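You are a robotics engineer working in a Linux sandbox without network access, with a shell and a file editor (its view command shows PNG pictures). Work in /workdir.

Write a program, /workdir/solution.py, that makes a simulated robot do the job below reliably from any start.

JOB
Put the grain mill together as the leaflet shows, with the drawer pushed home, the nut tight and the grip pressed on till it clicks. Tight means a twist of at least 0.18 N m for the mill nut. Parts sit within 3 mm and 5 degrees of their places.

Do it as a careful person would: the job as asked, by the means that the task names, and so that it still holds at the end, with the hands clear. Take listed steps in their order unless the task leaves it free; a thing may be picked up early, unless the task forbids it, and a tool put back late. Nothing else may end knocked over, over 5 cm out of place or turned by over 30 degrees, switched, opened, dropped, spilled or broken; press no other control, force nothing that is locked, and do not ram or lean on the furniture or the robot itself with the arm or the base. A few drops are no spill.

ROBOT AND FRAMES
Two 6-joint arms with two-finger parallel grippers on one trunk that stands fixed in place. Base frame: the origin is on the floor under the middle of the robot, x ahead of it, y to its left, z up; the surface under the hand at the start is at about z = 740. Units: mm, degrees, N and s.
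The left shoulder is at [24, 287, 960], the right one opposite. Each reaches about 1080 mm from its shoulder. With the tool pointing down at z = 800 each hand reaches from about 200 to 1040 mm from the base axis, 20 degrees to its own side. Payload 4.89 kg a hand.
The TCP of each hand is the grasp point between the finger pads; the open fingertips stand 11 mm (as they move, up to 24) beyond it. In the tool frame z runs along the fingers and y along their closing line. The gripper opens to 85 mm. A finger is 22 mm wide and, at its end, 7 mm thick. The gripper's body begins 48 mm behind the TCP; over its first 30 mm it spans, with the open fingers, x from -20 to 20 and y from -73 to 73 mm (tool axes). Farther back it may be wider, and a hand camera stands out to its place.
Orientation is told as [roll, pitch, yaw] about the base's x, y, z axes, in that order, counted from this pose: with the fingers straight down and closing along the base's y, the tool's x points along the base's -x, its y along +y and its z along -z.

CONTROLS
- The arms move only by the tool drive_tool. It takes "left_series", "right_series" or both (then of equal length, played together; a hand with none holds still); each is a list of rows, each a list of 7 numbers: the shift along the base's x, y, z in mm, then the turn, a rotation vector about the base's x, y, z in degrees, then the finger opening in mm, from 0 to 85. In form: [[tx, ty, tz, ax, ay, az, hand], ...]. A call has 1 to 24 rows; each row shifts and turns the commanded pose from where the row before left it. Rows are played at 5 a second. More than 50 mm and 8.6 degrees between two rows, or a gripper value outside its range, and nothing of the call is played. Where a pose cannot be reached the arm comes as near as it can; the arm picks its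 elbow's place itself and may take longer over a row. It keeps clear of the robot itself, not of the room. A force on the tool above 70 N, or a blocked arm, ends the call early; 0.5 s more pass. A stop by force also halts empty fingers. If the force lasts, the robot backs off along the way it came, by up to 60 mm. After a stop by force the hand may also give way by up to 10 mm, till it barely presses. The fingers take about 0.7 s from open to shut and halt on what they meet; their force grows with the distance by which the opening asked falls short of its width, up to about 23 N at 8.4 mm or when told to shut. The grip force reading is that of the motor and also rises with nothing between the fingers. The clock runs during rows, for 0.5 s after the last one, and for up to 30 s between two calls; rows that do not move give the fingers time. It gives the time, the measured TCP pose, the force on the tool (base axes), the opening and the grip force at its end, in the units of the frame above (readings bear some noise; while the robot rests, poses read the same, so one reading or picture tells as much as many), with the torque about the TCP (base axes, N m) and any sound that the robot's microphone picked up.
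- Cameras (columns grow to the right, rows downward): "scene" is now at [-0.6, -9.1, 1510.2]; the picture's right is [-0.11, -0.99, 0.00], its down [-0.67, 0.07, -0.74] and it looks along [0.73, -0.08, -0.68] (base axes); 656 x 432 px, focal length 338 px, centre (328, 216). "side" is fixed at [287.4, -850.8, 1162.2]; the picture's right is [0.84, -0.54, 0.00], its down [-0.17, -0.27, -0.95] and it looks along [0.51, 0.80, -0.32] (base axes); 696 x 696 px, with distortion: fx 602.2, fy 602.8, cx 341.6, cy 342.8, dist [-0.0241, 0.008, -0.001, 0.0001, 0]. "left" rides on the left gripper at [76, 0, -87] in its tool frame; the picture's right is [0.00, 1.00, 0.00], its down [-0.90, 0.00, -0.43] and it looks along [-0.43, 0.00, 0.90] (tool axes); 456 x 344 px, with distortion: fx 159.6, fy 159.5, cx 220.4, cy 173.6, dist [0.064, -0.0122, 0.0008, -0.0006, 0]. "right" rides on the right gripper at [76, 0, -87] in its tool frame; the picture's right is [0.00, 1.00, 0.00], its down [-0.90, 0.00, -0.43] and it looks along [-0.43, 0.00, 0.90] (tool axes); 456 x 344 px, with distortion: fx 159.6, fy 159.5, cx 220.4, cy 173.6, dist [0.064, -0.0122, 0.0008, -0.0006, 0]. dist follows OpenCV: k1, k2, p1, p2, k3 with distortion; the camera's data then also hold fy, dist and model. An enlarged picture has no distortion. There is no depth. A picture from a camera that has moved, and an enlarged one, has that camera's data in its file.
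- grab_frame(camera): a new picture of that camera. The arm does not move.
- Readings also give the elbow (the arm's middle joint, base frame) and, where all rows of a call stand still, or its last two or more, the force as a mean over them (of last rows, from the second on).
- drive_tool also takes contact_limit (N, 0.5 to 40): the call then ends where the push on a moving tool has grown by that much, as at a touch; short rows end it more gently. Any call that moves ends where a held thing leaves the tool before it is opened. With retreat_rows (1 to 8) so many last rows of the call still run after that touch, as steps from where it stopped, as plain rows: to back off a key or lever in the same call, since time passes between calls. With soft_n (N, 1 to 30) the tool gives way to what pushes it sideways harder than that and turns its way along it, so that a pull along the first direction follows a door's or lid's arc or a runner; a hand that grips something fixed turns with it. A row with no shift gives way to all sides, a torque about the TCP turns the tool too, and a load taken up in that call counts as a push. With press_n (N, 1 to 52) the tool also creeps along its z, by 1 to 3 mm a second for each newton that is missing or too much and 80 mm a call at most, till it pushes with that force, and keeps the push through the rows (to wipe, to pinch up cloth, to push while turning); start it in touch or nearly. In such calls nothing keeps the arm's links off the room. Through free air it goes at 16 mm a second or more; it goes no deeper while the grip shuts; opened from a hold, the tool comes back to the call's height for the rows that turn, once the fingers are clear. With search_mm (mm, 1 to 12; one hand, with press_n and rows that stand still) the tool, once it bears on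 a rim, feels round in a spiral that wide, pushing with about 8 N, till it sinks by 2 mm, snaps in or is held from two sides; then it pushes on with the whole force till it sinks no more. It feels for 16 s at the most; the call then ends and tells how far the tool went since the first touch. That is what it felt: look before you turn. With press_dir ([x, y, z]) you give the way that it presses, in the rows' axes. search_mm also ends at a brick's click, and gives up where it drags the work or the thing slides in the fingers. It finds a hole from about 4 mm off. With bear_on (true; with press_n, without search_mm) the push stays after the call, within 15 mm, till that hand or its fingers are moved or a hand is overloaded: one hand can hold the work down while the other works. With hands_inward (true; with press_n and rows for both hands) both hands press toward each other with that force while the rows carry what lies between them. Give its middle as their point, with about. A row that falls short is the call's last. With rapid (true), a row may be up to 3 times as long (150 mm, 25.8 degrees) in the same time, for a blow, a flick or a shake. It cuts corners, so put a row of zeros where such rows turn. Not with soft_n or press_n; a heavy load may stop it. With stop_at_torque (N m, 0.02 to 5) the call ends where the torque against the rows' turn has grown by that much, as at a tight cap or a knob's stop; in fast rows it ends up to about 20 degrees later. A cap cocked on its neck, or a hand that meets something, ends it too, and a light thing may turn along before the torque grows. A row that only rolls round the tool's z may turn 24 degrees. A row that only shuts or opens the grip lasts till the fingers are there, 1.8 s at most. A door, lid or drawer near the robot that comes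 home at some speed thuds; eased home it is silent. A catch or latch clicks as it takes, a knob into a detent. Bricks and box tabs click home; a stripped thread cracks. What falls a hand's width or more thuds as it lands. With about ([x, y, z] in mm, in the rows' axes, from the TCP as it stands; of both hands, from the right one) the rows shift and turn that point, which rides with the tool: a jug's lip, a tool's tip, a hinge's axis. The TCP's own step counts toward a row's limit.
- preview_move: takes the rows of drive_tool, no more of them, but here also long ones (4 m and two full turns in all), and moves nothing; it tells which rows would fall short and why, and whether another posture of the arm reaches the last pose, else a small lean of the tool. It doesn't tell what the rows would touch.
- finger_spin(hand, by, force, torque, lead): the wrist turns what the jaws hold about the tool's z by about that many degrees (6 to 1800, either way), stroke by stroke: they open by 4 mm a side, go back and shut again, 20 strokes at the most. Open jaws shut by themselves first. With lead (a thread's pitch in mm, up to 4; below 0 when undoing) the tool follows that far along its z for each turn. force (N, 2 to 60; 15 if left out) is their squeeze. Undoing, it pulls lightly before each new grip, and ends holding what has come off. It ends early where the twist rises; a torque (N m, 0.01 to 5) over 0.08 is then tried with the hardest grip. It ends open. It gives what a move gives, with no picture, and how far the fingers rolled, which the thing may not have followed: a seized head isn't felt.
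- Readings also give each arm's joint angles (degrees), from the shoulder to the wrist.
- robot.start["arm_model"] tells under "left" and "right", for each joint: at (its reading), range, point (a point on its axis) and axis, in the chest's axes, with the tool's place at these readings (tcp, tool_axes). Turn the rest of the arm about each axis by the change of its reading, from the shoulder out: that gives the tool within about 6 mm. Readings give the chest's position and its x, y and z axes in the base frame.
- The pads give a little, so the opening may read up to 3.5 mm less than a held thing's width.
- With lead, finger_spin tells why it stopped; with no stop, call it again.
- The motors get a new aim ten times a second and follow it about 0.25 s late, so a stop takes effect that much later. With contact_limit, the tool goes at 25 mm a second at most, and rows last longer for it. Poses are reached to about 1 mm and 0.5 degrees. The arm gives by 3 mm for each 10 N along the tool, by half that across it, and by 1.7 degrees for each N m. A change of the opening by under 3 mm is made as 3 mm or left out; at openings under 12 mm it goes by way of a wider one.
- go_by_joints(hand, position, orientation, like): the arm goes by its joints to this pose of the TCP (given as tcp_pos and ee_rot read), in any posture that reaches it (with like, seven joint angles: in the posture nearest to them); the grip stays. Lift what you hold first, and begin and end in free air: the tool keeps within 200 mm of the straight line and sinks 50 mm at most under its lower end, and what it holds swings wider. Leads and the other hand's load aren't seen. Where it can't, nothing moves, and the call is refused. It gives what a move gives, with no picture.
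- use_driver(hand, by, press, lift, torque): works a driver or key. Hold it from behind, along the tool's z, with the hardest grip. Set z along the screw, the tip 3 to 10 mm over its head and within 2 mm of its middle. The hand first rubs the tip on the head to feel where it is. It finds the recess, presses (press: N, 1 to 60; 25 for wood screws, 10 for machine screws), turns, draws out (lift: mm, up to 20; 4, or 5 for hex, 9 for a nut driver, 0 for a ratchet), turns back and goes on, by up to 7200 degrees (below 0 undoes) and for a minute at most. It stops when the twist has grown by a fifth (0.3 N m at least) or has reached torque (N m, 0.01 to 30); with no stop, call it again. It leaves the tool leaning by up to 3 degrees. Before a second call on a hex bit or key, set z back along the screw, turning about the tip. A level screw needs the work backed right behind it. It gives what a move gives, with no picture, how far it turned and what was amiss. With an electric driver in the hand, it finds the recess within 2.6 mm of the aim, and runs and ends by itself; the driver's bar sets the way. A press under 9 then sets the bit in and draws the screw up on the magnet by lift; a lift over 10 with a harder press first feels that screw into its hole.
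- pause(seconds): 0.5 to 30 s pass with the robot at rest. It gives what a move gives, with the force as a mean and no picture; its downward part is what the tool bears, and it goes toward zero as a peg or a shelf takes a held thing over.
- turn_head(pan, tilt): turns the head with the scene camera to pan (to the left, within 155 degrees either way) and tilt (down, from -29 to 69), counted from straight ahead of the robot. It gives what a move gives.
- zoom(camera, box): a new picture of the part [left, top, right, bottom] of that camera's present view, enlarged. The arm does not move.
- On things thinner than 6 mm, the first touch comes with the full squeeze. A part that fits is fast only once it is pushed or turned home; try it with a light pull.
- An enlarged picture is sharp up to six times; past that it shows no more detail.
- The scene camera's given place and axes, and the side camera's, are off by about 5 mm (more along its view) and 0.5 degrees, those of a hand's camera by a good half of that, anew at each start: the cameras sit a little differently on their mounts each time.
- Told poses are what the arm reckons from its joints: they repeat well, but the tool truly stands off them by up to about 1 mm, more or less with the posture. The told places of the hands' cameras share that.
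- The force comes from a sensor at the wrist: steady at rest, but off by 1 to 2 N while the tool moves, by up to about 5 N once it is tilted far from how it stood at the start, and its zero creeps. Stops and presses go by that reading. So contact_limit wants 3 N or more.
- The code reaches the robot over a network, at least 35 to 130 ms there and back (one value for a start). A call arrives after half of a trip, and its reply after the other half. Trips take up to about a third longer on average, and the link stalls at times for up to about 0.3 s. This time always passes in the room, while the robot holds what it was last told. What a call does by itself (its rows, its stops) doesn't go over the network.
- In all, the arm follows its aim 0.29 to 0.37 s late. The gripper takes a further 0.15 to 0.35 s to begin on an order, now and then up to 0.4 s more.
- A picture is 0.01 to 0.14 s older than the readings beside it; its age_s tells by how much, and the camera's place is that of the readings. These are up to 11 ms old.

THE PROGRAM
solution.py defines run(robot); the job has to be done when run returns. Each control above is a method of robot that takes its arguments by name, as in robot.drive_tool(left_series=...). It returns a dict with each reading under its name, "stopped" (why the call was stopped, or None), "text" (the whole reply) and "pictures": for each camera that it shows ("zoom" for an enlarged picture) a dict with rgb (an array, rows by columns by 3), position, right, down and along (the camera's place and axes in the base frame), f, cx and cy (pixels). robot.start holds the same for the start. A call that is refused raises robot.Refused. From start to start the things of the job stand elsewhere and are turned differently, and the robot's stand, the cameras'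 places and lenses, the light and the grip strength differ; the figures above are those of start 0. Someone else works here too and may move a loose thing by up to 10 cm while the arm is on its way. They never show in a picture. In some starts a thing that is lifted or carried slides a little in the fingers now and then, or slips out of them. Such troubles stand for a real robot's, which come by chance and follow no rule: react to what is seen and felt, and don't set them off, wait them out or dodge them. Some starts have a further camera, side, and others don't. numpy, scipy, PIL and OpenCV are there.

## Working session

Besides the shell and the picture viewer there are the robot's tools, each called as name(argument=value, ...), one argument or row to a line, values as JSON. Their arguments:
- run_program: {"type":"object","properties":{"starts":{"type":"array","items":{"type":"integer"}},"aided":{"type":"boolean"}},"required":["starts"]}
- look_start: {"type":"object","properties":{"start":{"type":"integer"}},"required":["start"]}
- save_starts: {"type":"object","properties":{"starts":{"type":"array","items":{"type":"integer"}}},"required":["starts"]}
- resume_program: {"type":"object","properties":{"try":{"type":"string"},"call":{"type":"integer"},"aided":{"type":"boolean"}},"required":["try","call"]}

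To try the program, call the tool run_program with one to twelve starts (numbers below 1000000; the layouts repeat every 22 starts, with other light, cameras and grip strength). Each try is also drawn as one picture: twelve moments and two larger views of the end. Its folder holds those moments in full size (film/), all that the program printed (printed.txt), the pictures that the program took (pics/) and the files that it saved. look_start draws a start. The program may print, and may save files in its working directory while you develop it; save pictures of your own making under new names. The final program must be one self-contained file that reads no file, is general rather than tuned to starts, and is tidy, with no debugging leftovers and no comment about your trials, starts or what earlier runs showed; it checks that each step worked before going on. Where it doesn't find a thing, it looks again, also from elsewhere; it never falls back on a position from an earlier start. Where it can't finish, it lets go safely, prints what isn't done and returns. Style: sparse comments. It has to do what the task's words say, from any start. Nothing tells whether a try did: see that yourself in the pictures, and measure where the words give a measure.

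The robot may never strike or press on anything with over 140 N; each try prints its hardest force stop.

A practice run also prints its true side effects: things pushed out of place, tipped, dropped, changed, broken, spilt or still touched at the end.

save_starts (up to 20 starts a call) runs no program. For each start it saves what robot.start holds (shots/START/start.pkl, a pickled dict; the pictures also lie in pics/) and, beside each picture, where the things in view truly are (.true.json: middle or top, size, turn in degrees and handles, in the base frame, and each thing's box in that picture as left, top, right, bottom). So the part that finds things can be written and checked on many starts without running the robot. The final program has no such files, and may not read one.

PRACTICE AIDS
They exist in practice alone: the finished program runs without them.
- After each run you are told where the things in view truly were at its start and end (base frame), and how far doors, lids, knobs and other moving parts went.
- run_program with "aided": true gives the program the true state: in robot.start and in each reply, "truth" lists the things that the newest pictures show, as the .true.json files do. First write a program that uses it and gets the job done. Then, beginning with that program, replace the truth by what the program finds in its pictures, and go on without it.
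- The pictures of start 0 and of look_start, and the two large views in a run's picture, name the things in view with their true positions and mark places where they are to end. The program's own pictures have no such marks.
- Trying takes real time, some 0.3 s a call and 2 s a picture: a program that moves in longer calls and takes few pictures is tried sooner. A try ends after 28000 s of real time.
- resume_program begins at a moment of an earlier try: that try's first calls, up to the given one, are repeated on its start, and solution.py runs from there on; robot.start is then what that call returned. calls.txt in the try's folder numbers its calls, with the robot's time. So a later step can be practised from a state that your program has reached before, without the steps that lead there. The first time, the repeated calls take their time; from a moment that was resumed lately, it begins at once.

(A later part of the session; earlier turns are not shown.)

```bash
cd /workdir && cat src/a_geo.py src/b_parts.py src/ee_grasp.py
```

```text
"""Assembles the grain mill: finds each part by fitting its shape to the hand cameras' pictures, plans a
clear grasp and path, fits the part by sight and touch, and checks it before going on."""
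import contextlib
import itertools
from collections import namedtuple
from functools import cached_property

import cv2
import numpy as np
from scipy.ndimage import grey_closing
from scipy.spatial import cKDTree
from scipy.spatial.transform import Rotation

UP = np.array([0.0, 0.0, 1.0])


# ---------------------------------------------------------------- poses

def turn(axis, degrees):
    axis = np.eye(3)['xyz'.index(axis)] if isinstance(axis, str) else unit(axis)
    T = np.eye(4)
    T[:3, :3] = Rotation.from_rotvec(axis * degrees, degrees=True).as_matrix()
    return T


def shift(x=0.0, y=0.0, z=0.0):
    T = np.eye(4)
    T[:3, 3] = x, y, z
    return T


def inverse(T):
    I = np.eye(4)
    I[:3, :3] = T[:3, :3].T
    I[:3, 3] = -T[:3, :3].T @ T[:3, 3]
    return I


def apply(T, points):
    return np.asarray(points, float) @ T[:3, :3].T + T[:3, 3]


def unit(v):
    v = np.asarray(v, float)
    return v / np.maximum(np.linalg.norm(v, axis=-1, keepdims=True), 1e-12)


def wrap(angle, period=360.0):
    return (angle + period / 2) % period - period / 2


def heading(v):
    return float(np.degrees(np.arctan2(v[1], v[0])))


def angle_between(a, b):
    return float(np.degrees(np.arccos(np.clip(unit(a) @ unit(b), -1, 1))))


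def twist_between(A, B):
    return Rotation.from_matrix(B[:3, :3] @ A[:3, :3].T).as_rotvec(degrees=True)


def distance(A, B):
    return float(np.linalg.norm(A[:3, 3] - B[:3, 3]))


def nudged(T, step, about=None):
    """T shifted by step[:3] and turned by step[3:] (degrees) round a point, by default its own origin."""
    about = T[:3, 3] if about is None else about
    D = np.eye(4)
    D[:3, :3] = Rotation.from_rotvec(step[3:], degrees=True).as_matrix()
    D[:3, 3] = about + step[:3] - D[:3, :3] @ about
    return D @ T


# ---------------------------------------------------------------- shapes

class Shape:
    """Coloured triangles, and edges that each know the normals of their two faces."""

    def __init__(self):
        self.tris, self.paint, self.edges = [], [], []
        self.frame = np.eye(4)

    def at(self, frame):
        self.frame = frame
        return self

    def face(self, corners, paint):
        corners = apply(self.frame, corners)
        for i in range(1, len(corners) - 1):
            self.tris.append(corners[[0, i, i + 1]])
            self.paint.append(paint)
        return self

    def edge(self, a, b, n1, n2, sharp=True):
        R = self.frame[:3, :3]
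        self.edges.append([*apply(self.frame, a), *apply(self.frame, b), *R @ n1, *R @ n2, sharp])

    def wall(self, outline, z0, z1, paint, rims=(True, True)):
        outline = np.asarray(outline, float)
        sides = np.roll(outline, -1, 0) - outline
        normals = unit(np.c_[sides[:, 1], -sides[:, 0], np.zeros(len(sides))])
        for i, (a, b) in enumerate(zip(outline, outline + sides)):
            self.face([(*a, z0), (*b, z0), (*b, z1), (*a, z1)], paint)
            self.edge((*a, z0), (*a, z1), normals[i - 1], normals[i], normals[i - 1] @ normals[i] < 0.8)
            for z, n, wanted in ((z0, -UP, rims[0]), (z1, UP, rims[1])):
                if wanted:
                    self.edge((*a, z), (*b, z), normals[i], n)
        return self

    def prism(self, outline, z0, z1, paint, rims=(True, True)):
        self.face([(*p, z1) for p in outline], paint)
        self.face([(*p, z0) for p in outline[::-1]], paint)
        return self.wall(outline, z0, z1, paint, rims)

    def box(self, x0, x1, y0, y1, z0, z1, paint, rims=(True, True)):
        return self.prism(rectangle(x0, x1, y0, y1), z0, z1, paint, rims)

    def lathe(self, profile, paint, n=36):
        """Turns (radius, height) points, listed with the solid on their left, about z."""
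        profile = np.asarray(profile, float)
        paints = [paint] * len(profile) if isinstance(paint, str) else paint
        slopes, closed = unit(np.diff(profile, axis=0)), (profile[0] == profile[-1]).all()

        def point(j, k):
            a = 2 * np.pi * k / n
            return profile[j, 0] * np.cos(a), profile[j, 0] * np.sin(a), profile[j, 1]

        def normal(j, k):
            a = 2 * np.pi * (k + 0.5) / n
            return np.array([slopes[j, 1] * np.cos(a), slopes[j, 1] * np.sin(a), -slopes[j, 0]])

        for j, k in itertools.product(range(len(slopes)), range(n)):
            self.face([point(j, k), point(j, k + 1), point(j + 1, k + 1), point(j + 1, k)], paints[j])
            self.edge(point(j, k), point(j + 1, k), normal(j, k - 1), normal(j, k), False)
            if (j or closed) and profile[j, 0] > 0:
                sharp = slopes[j - 1] @ slopes[j] < 0.75 or paints[j - 1] != paints[j]
                self.edge(point(j, k), point(j, k + 1), normal(j - 1, k), normal(j, k), sharp)
        return self

    def done(self, spacing=2.0):
        tris, edges = np.array(self.tris), np.array(self.edges, float)
        cross = np.cross(tris[:, 1] - tris[:, 0], tris[:, 2] - tris[:, 0])
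        area = np.linalg.norm(cross, axis=1) / 2
        real = area > 1e-6
        self.tris, self.normals, area = tris[real], unit(cross[real]), area[real]
        self.paint = np.array(self.paint)[real]

        length = np.linalg.norm(edges[:, 3:6] - edges[:, :3], axis=1)
        counts = np.maximum(1, np.round(length / spacing)).astype(int)
        self.owner = np.repeat(np.arange(len(edges)), counts)
        self.along = np.concatenate([(np.arange(c) + 0.5) / c for c in counts])[:, None]
        e = edges[self.owner]
        self.dots = e[:, :3] + self.along * (e[:, 3:6] - e[:, :3])
        self.tangents, self.sides = unit(e[:, 3:6] - e[:, :3]), e[:, 6:12].reshape(-1, 2, 3)
        self.sharp, self.span = e[:, 12] > 0, (length / counts)[self.owner]

        rng = np.random.default_rng(0)
        count = int(np.clip(area.sum() / 20, 600, 3000))
        self.skin_face = rng.permutation(np.searchsorted(np.cumsum(area), (np.arange(count) + 0.5) / count * area.sum()))
        self.skin = np.einsum('nk,nkj->nj', rng.dirichlet(np.ones(3), count), self.tris[self.skin_face])
        corners = self.tris.reshape(-1, 3)
        self.low, self.high = corners.min(0), corners.max(0)
        self.middle = (self.low + self.high) / 2
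        self.radius = float(np.linalg.norm(corners - self.middle, axis=1).max())
        cloud = np.vstack([corners, self.dots, self.skin])
        self.cloud = cloud[np.unique(np.floor(cloud / 5).astype(int), axis=0, return_index=True)[1]]
        return self

    def exposed(self, pose, count=60):
        """A few surface points and edge points that are not turned towards the floor."""
        up = pose[2, :3]
        skin = np.flatnonzero(self.normals[self.skin_face] @ up > -0.1)[:count]
        level = self.sides @ up
        dots = np.flatnonzero(np.where(self.sharp, level.max(1) > -0.1, np.abs(level.mean(1)) < 0.65))
        return skin, np.random.default_rng(0).permutation(dots)[:2 * count]


def rectangle(x0, x1, y0, y1):
    return [(x0, y0), (x1, y0), (x1, y1), (x0, y1)]


def arc(x, y, radius, start, end, n):
    return [(x + radius * np.cos(a), y + radius * np.sin(a)) for a in np.radians(np.linspace(start, end, n))]


def ring(radius, count):
    return np.array([(x, y, 0) for x, y in arc(0, 0, radius, 0, 360 - 360 / count, count)])


def rounded_square(half, radius):
    c = half - radius
    return [p for k, (x, y) in enumerate(((c, c), (-c, c), (-c, -c), (c, -c)))
            for p in arc(x, y, radius, 90 * k, 90 * k + 90, 6)]


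def hexagon(across, start=0.0):
    return arc(0, 0, across / np.sqrt(3), start, start + 300, 6)
# ---------------------------------------------------------------- the things on the table (mm)

TABLE = 740.0
BOARD = 8.0
SHAFT_TOP = 203.0
CRANK_THROW = 85.0


def housing_shape():
    s = Shape().prism(rounded_square(84.7, 18), 0, 13.5, 'iron')
    s.wall([(-54.7, -49.3), (-43.3, -49.3), (-43.3, 48), (43.3, 48), (43.3, -49.3), (54.7, -49.3), (54.7, 60),
            (-54.7, 60)], 13.5, 70, 'wood', (True, False))
    s.box(-58.6, 58.6, -51, 62.6, 70, 80.8, 'wood')
    s.lathe([(33.4, 80.8), (33.4, 83.8), (0, 83.8)], 'steel', 48).box(-25.8, 25.8, -1.9, 1.9, 83.8, 87.6, 'steel')
    return s.lathe([(3.9, 83.8), (3.9, SHAFT_TOP - 1.1), (2.8, SHAFT_TOP), (0, SHAFT_TOP)], 'steel', 16).done(2.5)


def drawer_shape():
    s = Shape().box(-51.6, 51.6, -7.6, 0, 0, 52.4, 'wood').box(-39, 39, 89.3, 93.5, 0, 49.8, 'wood')
    s.prism([(37.3, 0), (42.1, 0), (42.1, 91), (39.5, 93.5), (37.3, 93.5)], 0, 51.7, 'wood')
    s.prism([(-37.3, 93.5), (-39.5, 93.5), (-42.1, 91), (-42.1, 0), (-37.3, 0)], 0, 51.7, 'wood')
    s.box(-37.3, 37.3, 0, 89.3, 0, 4, 'wood', (False, False))
    s.at(shift(z=27.8) @ turn('x', 90))
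    return s.lathe([(4.5, 7.6), (4.5, 15.2), (8.5, 17), (8.5, 27), (0, 27)], 'brass', 20).done(2.5)


def bed_shape():
    return Shape().lathe([(4.4, 0), (29, 0), (29, 20), (4.4, 20), (4.4, 0)], 'granite', 48).done()


def hex_shape():
    s = Shape().wall(hexagon(17.1, 30), 75.5, 83, 'steel')
    for a, b in zip(hexagon(17.1, 30), hexagon(17.1, 90)):
        s.face([(*np.multiply(a, 0.46), 83), (*a, 83), (*b, 83), (*np.multiply(b, 0.46), 83)], 'steel')
    return s


def runner_shape():
    s = hex_shape().lathe([(4.5, 0), (29, 0), (29, 19.6), (11.8, 19.6), (11.8, 74.3), (10.8, 75.5), (8, 75.5)],
                          ['granite'] * 3 + ['steel'] * 3, 48)
    return s.lathe([(5.2, 83.02), (4.5, 83.02), (4.5, 0), (5.2, -0.02)], 'dark', 20).done()


def hopper_shape():
    profile = [(34.5, 0), (38.1, 0), (38.1, 46.2), (26.4, 53.2), (52.7, 76), (52.7, 92), (53.2, 92.1), (53.2, 94.3),
               (49, 94.3), (49, 76.2), (18.9, 52.2), (18.9, 48), (34.5, 42), (34.5, 0)]
    return Shape().lathe(profile, ['cream'] * 6 + ['iron'] * 2 + ['cream'] * 5, 48).done(2.5)


def crank_shape():
    hub = arc(0, 0, 16.6, 44, 141, 9)
    side = arc(CRANK_THROW, 0, 11.1, 0, 131, 9) + hub + [(-29.7, 10.5)]
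    outline = side + [(x, -y) for x, y in side[:0:-1]]
    s = Shape().wall(outline, 0, 7.8, 'iron').wall(hexagon(17.5, 30)[::-1], 0, 7.8, 'iron')
    pieces = [arc(CRANK_THROW, 0, 11.1, 0, 345, 24), [(8.8, -11.6), (78, -8.4), (78, 8.4), (8.8, 11.6)],
              rectangle(-30, -8.8, -10.5, 10.5)]
    for a in (30, 90, 210, 270):
        pieces.append(arc(0, 0, 10.1, a + 60, a, 2) + arc(0, 0, 16.6, a, a + 60, 5))
    for piece in pieces:
        s.face([(*p, 7.8) for p in piece], 'iron').face([(*p, 0) for p in piece[::-1]], 'iron')
    s.at(shift(-47.8)).lathe([(0, 0), (20.8, 0), (20.8, 10.2), (0, 10.2)], 'iron')
    return s.at(shift(CRANK_THROW)).lathe([(3.6, 7.8), (3.6, 28.8), (2.6, 29.8), (0, 29.8)], 'steel', 16).done()


def washer_shape():
    return Shape().lathe([(4.25, 0), (12.8, 0), (12.8, 3.8), (4.25, 3.8), (4.25, 0)], 'steel').done()


def nut_shape():
    profile = [(4.2, 0), (9.1, 0), (9.1, 3.2), (14.8, 5.5), (14.8, 14.8), (14.2, 16), (4.2, 16), (4.2, 0)]
    return Shape().lathe(profile, 'brass').done()


def grip_shape():
    profile = [(0, 20), (3.9, 20), (3.9, 0), (8.5, 0), (10.2, 9.7), (14, 22.7), (15.1, 30.9), (12.1, 38.4), (0, 41.5)]
    return Shape().lathe(profile, 'wood').done()


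def rests_shape():
    s = Shape()
    for x, y, half_x, half_y in ((29, 84.5, 4.5, 24.5), (-88, 84.5, 4.5, 24.5), (69.5, 0, 4, 15)):
        s.box(x - half_x, x + half_x, y - half_y, y + half_y, BOARD, 2 * BOARD, 'board')
    return s.done()


def leaflet_shape():
    s = Shape().box(-210, 210, -96, 96.5, 0, 5, 'paper', (False, False)).at(shift(0, -99, 6) @ turn('x', -30.6))
    for z in range(0, 300, 10):
        s.face([(x, 0, h) for x, h in rectangle(-210, 210, z, z + 10)], 'paper')
    s.face([(x, -0.1, z) for x, z in rectangle(87, 154.5, 10.5, 79)], 'iron')
    lines = [((-203, 96), (203, 96)), ((-203, 183), (203, 183)), ((-101.5, 9), (-101.5, 183)), ((49, 9), (49, 96))]
    for corners in (rectangle(-210, 210, 0, 300), rectangle(87, 154.5, 10.5, 79)):
        lines += zip(corners, corners[1:] + corners[:1])
    front = np.array([0.0, -1.0, 0.0])
    for a, b in lines:
        s.edge((a[0], 0, a[1]), (b[0], 0, b[1]), front, front)
    return s.done(6)


SHAPES = {'housing': housing_shape(), 'drawer': drawer_shape(), 'bed stone': bed_shape(), 'runner': runner_shape(),
          'hopper': hopper_shape(), 'crank': crank_shape(), 'washer': washer_shape(), 'nut': nut_shape(),
          'grip': grip_shape(), 'rests': rests_shape(), 'leaflet': leaflet_shape(),
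          'board': Shape().box(-120, 120, -130, 130, 0, BOARD, 'board').done(4)}
ROUND = ('bed stone', 'hopper', 'washer', 'nut', 'grip')
# The ways in which each part can rest on a level floor, the usual one first.
ATTITUDES = {name: [turn('y', tilt) for tilt in tilts] for name, tilts in
             {'bed stone': (0, 90, 180), 'runner': (0, 90, 107), 'hopper': (0, 79, 180), 'crank': (0, 187.4),
              'washer': (0, 90), 'nut': (0, 44, 90, 180), 'grip': (78, 0), 'drawer': (0, 180)}.items()}
ATTITUDES['drawer'] += [turn('y', 90) @ turn('z', -6), turn('y', -90) @ turn('z', 6), turn('x', -90)]
HEX = hex_shape().done(0.7)
SHAFT_TIP = Shape().at(shift(z=SHAFT_TOP)).lathe([(3.9, -14), (3.9, -1.1), (2.8, 0), (0, 0)], 'steel', 32).done(0.7)
PIN_TIP = Shape().at(shift(CRANK_THROW)).lathe([(3.6, 8), (3.6, 28.3), (2.4, 29.9), (0, 29.9)], 'steel', 32).done(0.7)
# ---------------------------------------------------------------- grasps

Grasp = namedtuple('Grasp', 'frame settled width opening cost')


def pinches(sites, width, gap, leans, depths, sides=(0,), cost=0.0, best_lean=0, per_lean=1 / 15):
    """Grasps that close along each site's y: leaning about that line, tipped across it, and with the fingertips
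    some depth beyond the site. A tipped grasp settles into the square one when the fingers close."""
    for site, lean, side, depth in itertools.product(sites, leans, sides, depths):
        tool = turn('y', lean) @ DOWN @ shift(z=depth - fingertip(width))
        yield Grasp(site @ turn('x', side) @ tool, site @ tool, width, min(85, width + gap),
                    cost + abs(abs(lean) - best_lean) * per_lean + abs(side) / 3 + (max(depths) - depth) / 6)


def around(site, step=20):
    return [turn('z', a) @ site for a in range(0, 360, step)]


def both_ways(site):
    return [site, site @ turn('z', 180)]


GRASPS = {
    'drawer': [*pinches([T for x in (-23, 23) for T in both_ways(shift(x, -3.8, 33))], 7.6, 18, (0,), (9,), (0, -6, 6, -12, 12)),
               *pinches(both_ways(shift(0, -3.8, 46)), 7.6, 18, (0, -12, 12, -24, 24, -36, 36), (7.3,), (0, -6, 6, -12, 12), cost=4)],
    'bed stone': [grasp for spin, cost in ((15, 0), (0, 1.5))
                  for grasp in pinches(around(turn('z', spin) @ shift(z=16), 30), 58, 20, (-40, 43), (8,), cost=cost, best_lean=43)],
    'runner': [*pinches(around(shift(z=58)), 23.6, 24, (0, -12, 12, -24, 24, -36, 36), (18,))],
    'hopper': [*pinches([T for site in both_ways(shift(0, 51, 87)) for T in around(site)], 4.5, 20, (0, -10, 10, -20, 20), (7, 10))],
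    'crank': [grasp for spin, width, cost in ((26, 31, 0), (-26, 31, 0), (0, 33.5, 2))
              for grasp in pinches(both_ways(shift(z=4) @ turn('z', spin)), width, 18, range(-30, 31, 10), (1, 3, 6, 9, 11),
                                   range(-15, 16, 5), cost)],
    'washer': [*pinches(around(shift(z=1.9), 15), 25.6, 16, (0, -10, 10), (5.5, 8.5)),
               *pinches(around(shift(z=1.9), 15), 25.6, 12, (0, -10, 10), (-1.5, 0.5), (0, -8, 8, -16, 16), cost=3)],
    'nut': [*pinches(around(shift(z=10.6)), 30, 18, (0,), (3, 5, 7, 9))],
    'grip': [*pinches(both_ways(shift(z=29)), 30, 18, [a for b in range(30, 100, 8) for a in (b, -b)], (6, 9, 12), best_lean=50)]}
PIN_GRASPS = [*pinches(both_ways(shift(CRANK_THROW, 0, 22)), 7.2, 24, (0, -15, 15, -30, 30), (6,))]
SHAFT_GRASPS = [*pinches(around(shift(z=112), 10), 7.8, 34, (-42, 42), (12,), best_lean=42)]


def spare(sites, width, gap, least, most, depths):
    leans = [sign * lean for lean in range(least, most + 1, 10) for sign in (1, -1)]
    return [*pinches(sites, width, gap, leans, depths, cost=1, per_lean=0)]


# Grasps that only serve to set a part aside or to turn it over.
SPARE_GRASPS = {
    'drawer': spare([T for x in (-55, 55) for T in both_ways(shift(x, -3.8, 22))], 7.6, 18, 180, 180, (12,))
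    + spare([T for x in (-39.7, 39.7) for T in both_ways(shift(x, 45, 36) @ turn('z', 90))], 4.8, 20, 0, 50, (9,)),
    'bed stone': spare(around(shift(z=6)) + around(shift(z=14)), 58, 16, 0, 180, (7,)),
    'runner': spare(around(shift(z=50)), 23.6, 20, 40, 100, (10,)),
    'hopper': spare(around(shift(z=24)), 76.2, 9, 70, 180, (9,)),
    'crank': spare(both_ways(shift(z=4)), 33.2, 14, 120, 180, (4, 8)),
    'washer': spare(around(shift(z=1.9)), 25.6, 14, 40, 140, (6,)),
    'nut': spare(around(shift(z=7)) + around(shift(z=11)), 30, 14, 10, 180, (3, 7)),
    'grip': spare(around(shift(z=29)), 30, 18, 20, 60, (8,))}
```

```bash
cd /workdir && cat src/c_see.py src/cc_find.py
```

```text
# ---------------------------------------------------------------- pictures

PIXEL_SHIFT = -0.5
FAINT_EDGE = 3.0


def hidden(eye, q, things, slack=1.0):
    """Which points (in the eye's frame) lie behind one of the (shape, pose) things."""
    covered = np.zeros(len(q), bool)
    rays = unit(q)
    ends = (q - slack * rays).astype(np.float32)
    for shape, pose in things:
        T = inverse(eye) @ pose
        middle = apply(T, shape.middle)
        near = np.flatnonzero(~covered & (np.linalg.norm(np.cross(rays, middle), axis=1) < shape.radius))
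        if not len(near):
            continue
        tris, normals = apply(T, shape.tris), shape.normals @ T[:3, :3].T
        offset = np.einsum('ij,ij->i', normals, tris[:, 0])
        tris, normals, offset = tris[offset < 0], normals[offset < 0], offset[offset < 0]
        hit = ends[near] @ normals.T.astype(np.float32) < offset
        for a, b in ((1, 0), (2, 1), (0, 2)):
            hit &= ends[near] @ np.cross(tris[:, a], tris[:, b]).T.astype(np.float32) >= 0
        covered[near] = hit.any(1)
    return covered


class View:
    """An enlarged picture with its camera; `mounts` holds each camera's correction."""

    def __init__(self, picture, camera, mounts, blockers=()):
        self.rgb = np.asarray(picture['rgb'])
        self.height, self.width = self.rgb.shape[:2]
        self.f, self.centre = float(picture['f']), np.array([picture['cx'], picture['cy']], float) + PIXEL_SHIFT
        self.told = shift(*picture['position'])
        axes = np.array([picture['right'], picture['down'], picture['along']], float).T
        self.told[:3, :3] = Rotation.from_matrix(axes).as_matrix()
        self.camera, self.mounts, self.blockers = camera, mounts, list(blockers)
        self.tone = np.sqrt(cv2.GaussianBlur(self.rgb.astype(np.float32), (0, 0), 0.7) + 6) * 20

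    @property
    def pose(self):
        return self.told @ self.mounts[self.camera]

    def local(self, points):
        return apply(inverse(self.pose), points)

    def pixels(self, q):
        return self.centre + self.f * q[..., :2] / np.maximum(q[..., 2:], 1e-3)

    def within(self, uv, margin=3):
        return (uv > margin).all(-1) & (uv[..., 0] < self.width - 1 - margin) & (uv[..., 1] < self.height - 1 - margin)

    def index(self, uv):
        ij = (uv + 0.5).astype(np.int32)
        return np.clip(ij[..., 1], 0, self.height - 1), np.clip(ij[..., 0], 0, self.width - 1)

    def silhouette(self, things, grow=0):
        mask = np.zeros((self.height, self.width), np.uint8)
        for shape, pose in things:
            q = self.local(apply(pose, shape.tris))
            for corners in self.pixels(q[(q[..., 2] > 22).all(1)]):
                cv2.fillConvexPoly(mask, np.round(np.clip(corners, -9000, 9000)).astype(np.int32), 1)
        return cv2.dilate(mask, np.ones((2 * grow + 1,) * 2, np.uint8)) > 0

    def clear_pixels(self):
        clear = ~self.silhouette(self.blockers, 8)
        clear[[0, -1]] = clear[:, [0, -1]] = False
        return clear.astype(np.uint8)

    def outline(self, shape, pose, others=(), most=500):
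        """Indices of the shape's edge points that this view should show."""
        T = inverse(self.pose) @ pose
        q = apply(T, shape.dots)
        facing = np.einsum('nkj,nj->nk', shape.sides @ T[:3, :3].T, q) < 0
        shown = np.where(shape.sharp, facing.any(1), facing[:, 0] != facing[:, 1])
        index = np.flatnonzero(shown & (q[:, 2] > 20) & self.within(self.pixels(q)))
        if len(index) > 2 * most:
            index = index[np.linspace(0, len(index) - 1, 2 * most).astype(int)]
        index = index[~hidden(self.pose, q[index], [(shape, pose), *others, *(b for b in self.blockers if b[0] is not shape)])]
        return index[np.linspace(0, len(index) - 1, min(most, len(index))).astype(int)]

    def project(self, shape, pose, index):
        """Camera points, pixels, picture normals and picture lengths of the indexed edge points."""
        T = inverse(self.pose) @ pose
        q, t = apply(T, shape.dots[index]), shape.tangents[index] @ T[:3, :3].T
        run = t[:, :2] - q[:, :2] * t[:, 2:] / q[:, 2:]
        normal = unit(np.c_[-run[:, 1], run[:, 0]])
        return q, self.pixels(q), normal, np.minimum(np.linalg.norm(run, axis=1), 1) * shape.span[index]

    def steps_across(self, uv, normal, reach):
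        """Offsets along each normal, and the strength of the picture's edge where it peaks there."""
        count = int(np.ceil(reach)) + 2
        offsets = np.arange(-count, count + 1.0)
        sideways = np.c_[normal[:, 1], -normal[:, 0]]
        line = uv[:, None] + offsets[None, :, None] * normal[:, None]
        profile = sum(cv2.remap(self.tone, (line + s * sideways[:, None]).astype(np.float32), None, cv2.INTER_LINEAR,
                                borderMode=cv2.BORDER_REPLICATE) for s in (-2, -0.7, 0.7, 2)) / 4
        change = (profile[:, 2:] - profile[:, :-2]) / 2
        grey = change.mean(2)
        slope = np.sqrt(grey ** 2 + 3 * ((change - grey[..., None]) ** 2).mean(2))
        before, here, after = slope[:, :-2], slope[:, 1:-1], slope[:, 2:]
        peak = (here >= before) & (here > after)
        exact = offsets[2:-2] + np.where(peak, 0.5 * (before - after) / np.minimum(before - 2 * here + after, -1e-6), 0)
        return exact, np.where(peak, here ** 2 / (here ** 2 + FAINT_EDGE ** 2), 0)

    def match(self, shape, pose, index, reach):
        """For each edge point: miss (mm), weight, and the direction in which moving it closes the miss."""
        q, uv, normal, length = self.project(shape, pose, index)
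        scale = q[:, 2] / self.f
        sigma = np.maximum(reach / scale, 1.0)[:, None]
        offsets, strength = self.steps_across(uv, normal, min(2.5 * sigma.max(), 45))
        merit = strength * np.exp(-0.5 * (offsets / sigma) ** 2)
        best = (np.arange(len(q)), merit.argmax(1))
        pull = np.c_[normal, -np.einsum('ij,ij->i', normal, q[:, :2]) / q[:, 2]]
        return offsets[best] * scale, merit[best], length, pull, q


def fit(shape, pose, views, spread, reaches=(3, 2, 1.2, 0.7, 0.4), others=(), axes=np.eye(3), mount_spread=None):
    """Moves the shape onto the views' edges. `spread` is how far it may be off along and about `axes`; with
    `mount_spread` the camera's mount is corrected too. Returns the pose and the share of its edges that show."""
    prior = np.diag(1 / np.square(np.r_[spread, [1e-4] * 6 if mount_spread is None else mount_spread]))
    basis, moved, share = np.kron(np.eye(2), axes), np.zeros(12), 0.0
    for k, reach in enumerate(np.repeat(reaches, 2)):
        if k % 4 == 0:
            shown = [view.outline(shape, pose, others) for view in views]
        middle = apply(pose, shape.middle)
        H, g, found, total = prior.copy(), -prior @ moved, 0.0, 1e-9
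        for view, index in zip(views, shown):
            if len(index) < 5:
                continue
            miss, merit, length, pull, q = view.match(shape, pose, index, reach)
            push = pull @ view.pose[:3, :3].T
            J = np.c_[np.c_[push, np.radians(np.cross(apply(view.pose, q) - middle, push))] @ basis,
                      -pull, -np.radians(np.cross(q, pull))]
            H += J.T @ (J * (merit * length)[:, None])
            g += J.T @ (merit * length * miss)
            found, total = found + merit @ length, total + length.sum()
        step = np.linalg.solve(H, g)
        moved += step
        pose, share = nudged(pose, basis @ step[:6], middle), found / total
        if mount_spread is not None:
            views[0].mounts[views[0].camera] = views[0].mounts[views[0].camera] @ nudged(np.eye(4), step[6:])
    return pose, share
# Warmth, greenness, lightness and grain of each paint against the table top: usual values, and how far they stray.
PAINTS = {'board': ((-0.2, 0.01, -0.63, 0.03), (0.09, 0.025, 0.35, 0.15)),
          'brass': ((1.05, 0.33, -0.6, 0.2), (0.4, 0.14, 0.8, 0.4)),
          'cream': ((0.125, 0.045, -0.3, 0.07), (0.08, 0.022, 0.5, 0.2)),
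          'granite': ((0.045, -0.01, -0.45, 0.18), (0.1, 0.03, 0.45, 0.07)),
          'iron': ((-0.07, 0.043, -1.0, 0.1), (0.1, 0.025, 0.45, 0.3)),
          'paper': ((0.0, -0.01, 0.0, 0.05), (0.1, 0.04, 0.4, 0.3)),
          'steel': ((-0.05, -0.01, -0.3, 0.2), (0.1, 0.03, 0.7, 0.25)),
          'wood': ((0.48, 0.05, -0.5, 0.08), (0.16, 0.06, 0.7, 0.3)),
          'dark': ((0.0, 0.0, -2.0, 0.2), (1.0, 1.0, 1.0, 1.0))}
EDGE_BINS = 12


def blurred(image, sigma):
    return cv2.GaussianBlur(image.astype(np.float32), (0, 0), sigma)


def as_bytes(shares):
    return (shares * 255).astype(np.uint8)


class Overview(View):
    """Pictures from one place, joined as if taken straight down, with maps of edges and of each paint."""

    def __init__(self, views, extent=480.0):
        eye = views[0].pose[:3, 3]
        frame, f = shift(*eye) @ turn('x', 180), eye[2] - TABLE
        maps, corners = [], []
        for v in views:
            lens = np.array([[v.f, 0, v.centre[0]], [0, v.f, v.centre[1]], [0, 0, 1]])
            maps.append(lens @ v.pose[:3, :3].T @ frame[:3, :3])
            rays = np.array([(x, y, 1) for x in (0, v.width) for y in (0, v.height)]) @ np.linalg.inv(maps[-1]).T
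            corners.append(np.clip(f * rays[:, :2] / np.maximum(rays[:, 2:], 0.05), -extent, extent))
        low, size = np.vstack(corners).min(0), np.ceil(np.ptp(np.vstack(corners), axis=0)).astype(int) + 1
        to_ray = np.array([[1 / f, 0, low[0] / f], [0, 1 / f, low[1] / f], [0, 0, 1]])
        total, weight = np.zeros((size[1], size[0], 3), np.float32), np.full((size[1], size[0]), 1e-6, np.float32)
        for v, M in zip(views, maps):
            share = np.minimum(cv2.distanceTransform(v.clear_pixels(), cv2.DIST_L2, 3), 30)
            share, rgb = (cv2.warpPerspective(im, M @ to_ray, tuple(size), flags=cv2.INTER_LINEAR | cv2.WARP_INVERSE_MAP)
                          for im in (share, blurred(v.rgb, max(0.3, 0.35 * v.f / f))))
            total, weight = total + rgb * share[..., None], weight + share
        self.valid = cv2.erode((weight > 0.5).astype(np.uint8), np.ones((7, 7), np.uint8), borderValue=0) > 0
        picture = dict(rgb=(total / weight[..., None]).astype(np.uint8), f=f, cx=-low[0] - PIXEL_SHIFT,
                       cy=-low[1] - PIXEL_SHIFT, position=eye, right=frame[:3, 0], down=frame[:3, 1], along=frame[:3, 2])
        super().__init__(picture, 'down', {'down': np.eye(4)})
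        self.edges = self.edge_maps()
        self.blank = cv2.distanceTransform((~self.valid | (self.edges.max(0) < 50)).astype(np.uint8), cv2.DIST_L2, 3)
        self.paints, self.cover = self.paint_maps(), None

    def within(self, uv, margin=3):
        return super().within(uv, margin) & self.valid[self.index(uv)]

    def paint_maps(self):
        logs = np.log(blurred(self.rgb, 1.0) + 4)
        light = logs.mean(2)
        table = np.median(logs[self.valid & (light > np.percentile(light[self.valid], 45))], 0)
        bare = (self.valid & (self.blank > 25) & (np.abs(light - table.mean()) < 0.4))[::4, ::4]
        cast = blurred((logs[::4, ::4] - table) * bare[..., None], 30) / (blurred(bare, 30) + 0.01)[..., None]
        r, g, b = np.moveaxis(logs - table - cv2.resize(cast, light.shape[::-1]), 2, 0)
        grain = np.sqrt(np.maximum(blurred(light ** 2, 3) - blurred(light, 3) ** 2, 0))
        traits = r - b, g - (r + b) / 2, (r + g + b) / 3, grain
        return np.stack([as_bytes((1 + sum(((t - m) / s) ** 2 for t, m, s in zip(traits, *paint)) / 6) ** -3)
                         for paint in PAINTS.values()])

    def edge_maps(self):
        xx = yy = xy = 0
        grey = self.tone.mean(2)
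        for layer in [grey] + [self.tone[..., k] - grey for k in range(3)]:
            gx, gy = (cv2.Sobel(layer, cv2.CV_32F, *d, scale=1 / 8) for d in ((1, 0), (0, 1)))
            xx, yy, xy = xx + blurred(gx * gx, 1), yy + blurred(gy * gy, 1), xy + blurred(gx * gy, 1)
        maps = []
        for a in np.arange(EDGE_BINS, dtype=np.float32) * 2 * np.pi / EDGE_BINS:
            along = np.maximum((xx - yy) * np.cos(a) + 2 * xy * np.sin(a), 0) / (xx + yy + FAINT_EDGE ** 2)
            maps.append(as_bytes(blurred(cv2.dilate(along ** 2, np.ones((3, 3), np.uint8)), 1.3)))
        return np.stack(maps)

    def screen(self, things, paint):
        """Notes how high the known things stand at each pixel: endlessly high where they could pass for the paint."""
        eye, cover = self.pose[:3, 3], np.where(self.valid, -np.inf, np.inf).astype(np.float32)
        for shape, pose in things:
            tris, normals = apply(pose, shape.tris), shape.normals @ pose[:3, :3].T
            depth = np.einsum('ij,ij->i', normals, eye - tris[:, 0])
            corners, faces = np.round(self.pixels(self.local(tris))).astype(np.int32), np.full(cover.shape, -1, np.int32)
            for k in sorted(np.flatnonzero(depth > 0), key=tris[..., 2].max(1).__getitem__):
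                cv2.fillConvexPoly(faces, corners[k], int(k))
            at = np.nonzero(faces >= 0)
            k, rays = faces[at], np.c_[(self.centre - np.c_[at[::-1]]) / self.f * [1, -1], np.ones(len(at[0]))]
            height = eye[2] - depth[k] / np.maximum((normals[k] * rays).sum(1), 1e-3)
            height = np.clip(height, tris[k, :, 2].min(1), tris[k, :, 2].max(1))
            cover[at] = np.maximum(cover[at], np.where(np.isin(shape.paint, (paint, 'paper'))[k], np.inf, height))
        self.cover = cv2.dilate(cover, np.ones((3, 3), np.uint8))

    def spots(self, paint, height, step, radius):
        """Grid cells over the table where the paint shows at that height, with edges nearby."""
        shows = (self.paints[list(PAINTS).index(paint)] > 100) & (self.cover < TABLE) & (self.blank < radius)
        rows, columns = np.nonzero(shows[::2, ::2])
        rays = (2 * np.c_[columns, rows] - self.centre) / self.f * [1, -1]
        return np.round((self.pose[:2, 3] + rays * (self.pose[2, 3] - height)) / step).astype(int)

    def tally(self, shape, rest, places):
        """Paint found, paint in sight, edges found and edges in sight, with the shape at each of the places."""
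        R, eye = rest[:3, :3], (self.pose[:3, 3] - places).astype(np.float32)

        def look(points):
            rays = points.astype(np.float32) - eye[:, None]
            at = self.index(self.centre.astype(np.float32) + rays[..., :2] / rays[..., 2:] * np.float32([-self.f, self.f]))
            return at, rays, rays[..., 2] + np.float32(self.pose[2, 3]) > self.cover[at]

        def facing(points, normals):
            return np.maximum(unit(eye) @ normals.T, 0) * (eye @ normals.T > (points * normals).sum(1))

        skin, dots = shape.exposed(rest)
        points, normals = apply(rest, shape.skin[skin]), shape.normals[shape.skin_face[skin]] @ R.T
        at, _, free = look(points)
        weight = free * facing(points, normals) / len(skin)
        paints = np.array([list(PAINTS).index(p) for p in shape.paint[shape.skin_face[skin]]])
        result = [(self.paints[(paints, *at)] * weight).sum(1) / 255, weight.sum(1)]

        points, t = apply(rest, shape.dots[dots]), (shape.tangents[dots] @ R.T).astype(np.float32)
        at, rays, free = look(points)
        sides = shape.sides[dots] @ R.T
        grazing = np.abs(unit(eye) @ sides.mean(1).T) < 0.3
        weight = free * np.where(shape.sharp[dots], facing(points, sides[:, 0]) + facing(points, sides[:, 1]) > 0, grazing) / len(dots)
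        run = t[:, :2] - rays[..., :2] * t[:, 2:] / rays[..., 2:]
        bins = np.round(np.arctan2(run[..., 0], run[..., 1]) * EDGE_BINS / np.pi).astype(int) % EDGE_BINS
        return np.array(result + [(self.edges[(bins, *at)] * weight).sum(1) / 255, weight.sum(1)])

    def paint_shown(self, shape, pose, others):
        """How much of the shape's surface is in sight, and how much of that has the right paint."""
        q, normals = self.local(apply(pose, shape.skin[:500])), shape.normals[shape.skin_face[:500]] @ pose[:3, :3].T
        area = -np.einsum('ij,ij->i', unit(q), normals @ self.pose[:3, :3])
        index = np.flatnonzero((area > 0.1) & self.within(self.pixels(q)))
        index = index[~hidden(self.pose, q[index], [(shape, pose), *others])]
        paints = np.array([list(PAINTS).index(p) for p in shape.paint[shape.skin_face[index]]], int)
        right = self.paints[(paints, *self.index(self.pixels(q[index])))] / 255
        return np.array([right @ area[index], area[index].sum()]) / len(q)


def resting(shape, attitude):
    return shift(z=-apply(attitude, shape.tris.reshape(-1, 3))[:, 2].min()) @ attitude


# How each thing is sought: the paint that gives it away, that paint's height and its distance from the thing's
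# anchor, the turns to try, and the anchor.
Look = namedtuple('Look', 'paint height reach turns anchor')
ON_FLOOR = (4, 4, 0.05, 0.02, 0.02, 4)
LOOKS = {'board': Look('board', 8, 40, range(0, 180, 4), (0, 0, 0)),
         'housing': Look('wood', 80, 40, range(0, 360, 6), (0, 0, 0)),
         'leaflet': Look('iron', 45, 20, range(-120, -59, 2), (121, -76, 0)),
         'hopper': Look('cream', 70, 20, [0], (0, 0, 47)),
         'drawer': Look('wood', 30, 15, range(0, 360, 6), (0, 45, 26)),
         'runner': Look('granite', 24, 12, [0, 20, 40], (0, 0, 10)),
         'bed stone': Look('granite', 24, 6, [0], (0, 0, 10)),
         'crank': Look('iron', 20, 6, range(0, 360, 5), (-48, 0, 5)),
         'nut': Look('brass', 20, 6, [0], (0, 0, 8)),
         'grip': Look('wood', 24, 6, range(0, 360, 20), (0, 0, 25)),
         'washer': Look('steel', 16, 6, [0], (0, 0, 2))}


def turns_for(name, attitude, step):
    return [0] if name in ROUND and abs(attitude[2, 2]) > 0.99 else range(0, 360, step)


def judge(shape, pose, overviews, others, spread):
    """Fits a guess to the overviews; returns how well paint and edges agree, and the pose."""
    pose, share = fit(shape, pose, overviews, spread, (3.5, 2.2, 1.4), others)
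    right, seen = sum(o.paint_shown(shape, pose, others) for o in overviews)
    return np.sqrt(right / (seen + 0.02)) * share, pose


def screened(overviews, others, paint):
    for o in overviews:
        o.screen([(shape, pose) for shape, pose in others if shape.high[2] > 2 * BOARD], paint)


def agreement(shape, rest, places, overviews):
    """How well the paint and how well the edges agree, with the shape at each of the places."""
    chunks = np.array_split(places, len(places) // 1500 + 1)
    right, seen, found, edges = np.hstack([sum(o.tally(shape, rest, c) for o in overviews) for c in chunks])
    return np.sqrt(right / (seen + 0.1)), found / (edges + 0.1)


def best_guesses(shape, rests, places, overviews, keep):
    """Those pairs of a turn and a place that agree best with the overviews and differ from each other."""
    table = np.array([np.prod(agreement(shape, rest, places, overviews), 0) for rest in rests])
    guesses = []
    for k in np.argsort(-table, axis=None)[:3000]:
        guess = shift(*places[k % len(places)]) @ rests[k // len(places)]
        if all(distance(guess, T) > 7 or np.linalg.norm(twist_between(guess, T)) > 45 for T in guesses):
            guesses.append(guess)
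            if len(guesses) == keep:
                break
    return guesses


def search(name, overviews, others, allowed, lie=0):
    """The pose of a thing that agrees best with the overviews, and how well. `others` bear it or hide it; `lie`
    picks one of its attitudes."""
    shape, look, attitude = SHAPES[name], LOOKS[name], ATTITUDES.get(name, [np.eye(4)])[lie]
    if lie:
        look = look._replace(reach=look.reach + 10, turns=turns_for(name, attitude, 8))
    step = 3.0 if shape.radius < 40 else 6.0 if name == 'board' else 4.0
    screened(overviews, others, look.paint)
    cells = np.vstack([o.spots(look.paint, TABLE + look.height, step, shape.radius) for o in overviews])
    if not len(cells):
        return 0.0, None
    pad = int(look.reach / step)
    grid = np.zeros(np.ptp(cells, axis=0) + 2 * pad + 1, np.uint8)
    grid[tuple((cells - cells.min(0) + pad).T)] = 1
    cells = np.argwhere(Relief.widened(grid, pad)) + cells.min(0) - pad
    floor = Relief(others)
    places = np.c_[cells * step, floor.under(cells * step)]
    if shape.radius < 110:
        places = np.unique(np.vstack([places, np.c_[cells * step, floor.wide[-1][floor.cells(places)]]]).round(1), axis=0)
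    places = places[(places[:, 2] < TABLE + 3 * BOARD) & allowed(places)]
    if not len(places):
        return 0.0, None
    rests = [turn('z', a) @ resting(shape, attitude @ inverse(shift(*look.anchor))) for a in look.turns]
    if len(places) * len(rests) > 30000 and np.ptp(look.turns) > 90:
        rough = np.max([agreement(shape, rest, places, overviews)[0] for rest in rests[::len(rests) // 8]], 0)
        places = places[np.argsort(-rough)[:900]]
    guesses = best_guesses(shape, rests, places, overviews, 6)
    score, pose = max((judge(shape, T, overviews, others, ON_FLOOR) for T in guesses), key=lambda r: r[0])
    if shape.radius < 110:
        for start in (pose, shift(z=5) @ pose):
            askew, other = judge(shape, start, overviews, others, (4, 4, 2, 3, 3, 4))
            if askew > 1.12 * score:
                score, pose = askew / 1.12, other
    return score, pose


def rummage(name, overviews, others, near):
    """Like `search`, for a part near a point that may lie any way up, also on or against other things."""
    shape, look, rng = SHAPES[name], LOOKS[name], np.random.default_rng(0)
    screened(overviews, others, look.paint)
    grid = np.moveaxis(np.mgrid[-220:221:4, -220:221:4, 2:210:4], 0, -1).reshape(-1, 3) + (*near[:2], TABLE)
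    shown, seen, size = 0, 0, min(shape.radius, 20 if name == 'crank' else 50)
    for o in overviews:
        at = o.index(o.pixels(o.local(grid)))
        paint = blurred(o.paints[list(PAINTS).index(look.paint)] * (o.cover < np.inf) * (o.blank < size), size / 2.5)
        shown, seen = shown + paint[at] * (grid[:, 2] > o.cover[at]), seen + (grid[:, 2] > o.cover[at])
    grid, places = grid[np.argsort(-shown / (seen + 1))[:20000]], []
    while len(grid) and len(places) < 60:
        places.append(grid[0])
        grid = grid[np.linalg.norm(grid - grid[0], axis=1) > size / 2]
    places = np.array(places)
    overviews = sorted(overviews, key=lambda o: -o.within(o.pixels(o.local(places))).sum())[:5]
    spins = Rotation.random(300 if name in (*ROUND, 'runner') else 2500, 0).as_rotvec(degrees=True)
    rests = [nudged(np.eye(4), np.r_[0, 0, 0, spin]) @ inverse(shift(*look.anchor)) for spin in spins]
    guesses, cube = best_guesses(shape, rests, places, overviews, 24), np.array([*itertools.product((-1, 0, 1), repeat=3)])
    for scale, keep in ((1, 16), (0.7, 12), (0.45, 8), (0.3, 6)):
        for k, T in enumerate(guesses):
            middle, spins = apply(T, shape.middle), np.vstack([np.zeros(3), rng.normal(0, 9 * scale, (20, 3))])
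            rests = [shift(*-middle) @ nudged(T, np.r_[0, 0, 0, spin], middle) for spin in spins]
            guesses[k] = best_guesses(shape, rests, middle + cube * scale * (2 + size / 6), overviews, 1)[0]
        guesses = sorted(guesses, key=lambda T: -np.prod(agreement(shape, T, np.zeros((1, 3)), overviews)))[:keep]
    return max((judge(shape, T, overviews, others, (4, 4, 4, 5, 5, 5)) for T in guesses), key=lambda r: r[0])


def shade(view, points):
    uv = view.pixels(view.local(points)).astype(np.float32)
    return np.log(cv2.remap(view.tone.mean(2), uv.reshape(len(uv), -1, 2), None, cv2.INTER_LINEAR,
                            borderMode=cv2.BORDER_REPLICATE)).reshape(uv.shape[:-1])


def furrows_aligned(pose, views):
    """The bed stone's pose, turned so that its furrows match (they repeat every 30 degrees), and their contrast."""
    def lines(*offsets):
        line = [(x, y, 20) for x in np.linspace(9, 24, 12) for y in offsets]
        return np.concatenate([apply(turn('z', a), line) for a in range(0, 360, 30)])

    poses = np.array([pose @ turn('z', a) for a in np.arange(-15, 15, 0.5)])
    contrast = sum(shade(v, placed(poses, lines(3.6, 6.1))).mean(1) - shade(v, placed(poses, lines(4.5, 5.2))).mean(1) for v in views)
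    return poses[np.argmax(contrast)], contrast.max() / len(views)


def notch_evidence(pose, view, others):
    """For each of the six ways the slot may run: how much darker its mouth is than the stone, and how well it shows."""
    def wall(places):
        return np.array([(np.sqrt(29.1 ** 2 - y ** 2), y, z) for y, z in places])

    inside = wall(itertools.product(np.linspace(-2.7, 2.7, 7), (1.6, 2.3, 3, 3.7)))
    around_it = wall([*itertools.product((-5, -4.4, 4.4, 5), (1.5, 2.5, 3.5, 4.5)), *itertools.product(np.linspace(-4, 4, 9), (5.6, 6.2))])
    dark, shown = np.zeros(6), np.zeros(6)
    for k in range(12):
        T = pose @ turn('z', 30 * k)
        q = view.local(apply(T, around_it))
        facing = unit(view.pose[:3, 3] - apply(T, (29, 0, 2))) @ T[:3, 0]
        if facing > 0.3 and view.within(view.pixels(q)).all() and not hidden(view.pose, q, others + view.blockers).any():
            tries = np.array([T @ turn('z', a) @ shift(z=z) for a in (-1.2, 0, 1.2) for z in (-0.6, 0, 0.6)])
            step = np.percentile(shade(view, placed(tries, around_it)), 25, 1) - np.percentile(shade(view, placed(tries, inside)), 75, 1)
            dark[k % 6], shown[k % 6] = step.max(), facing
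    return dark, shown
```

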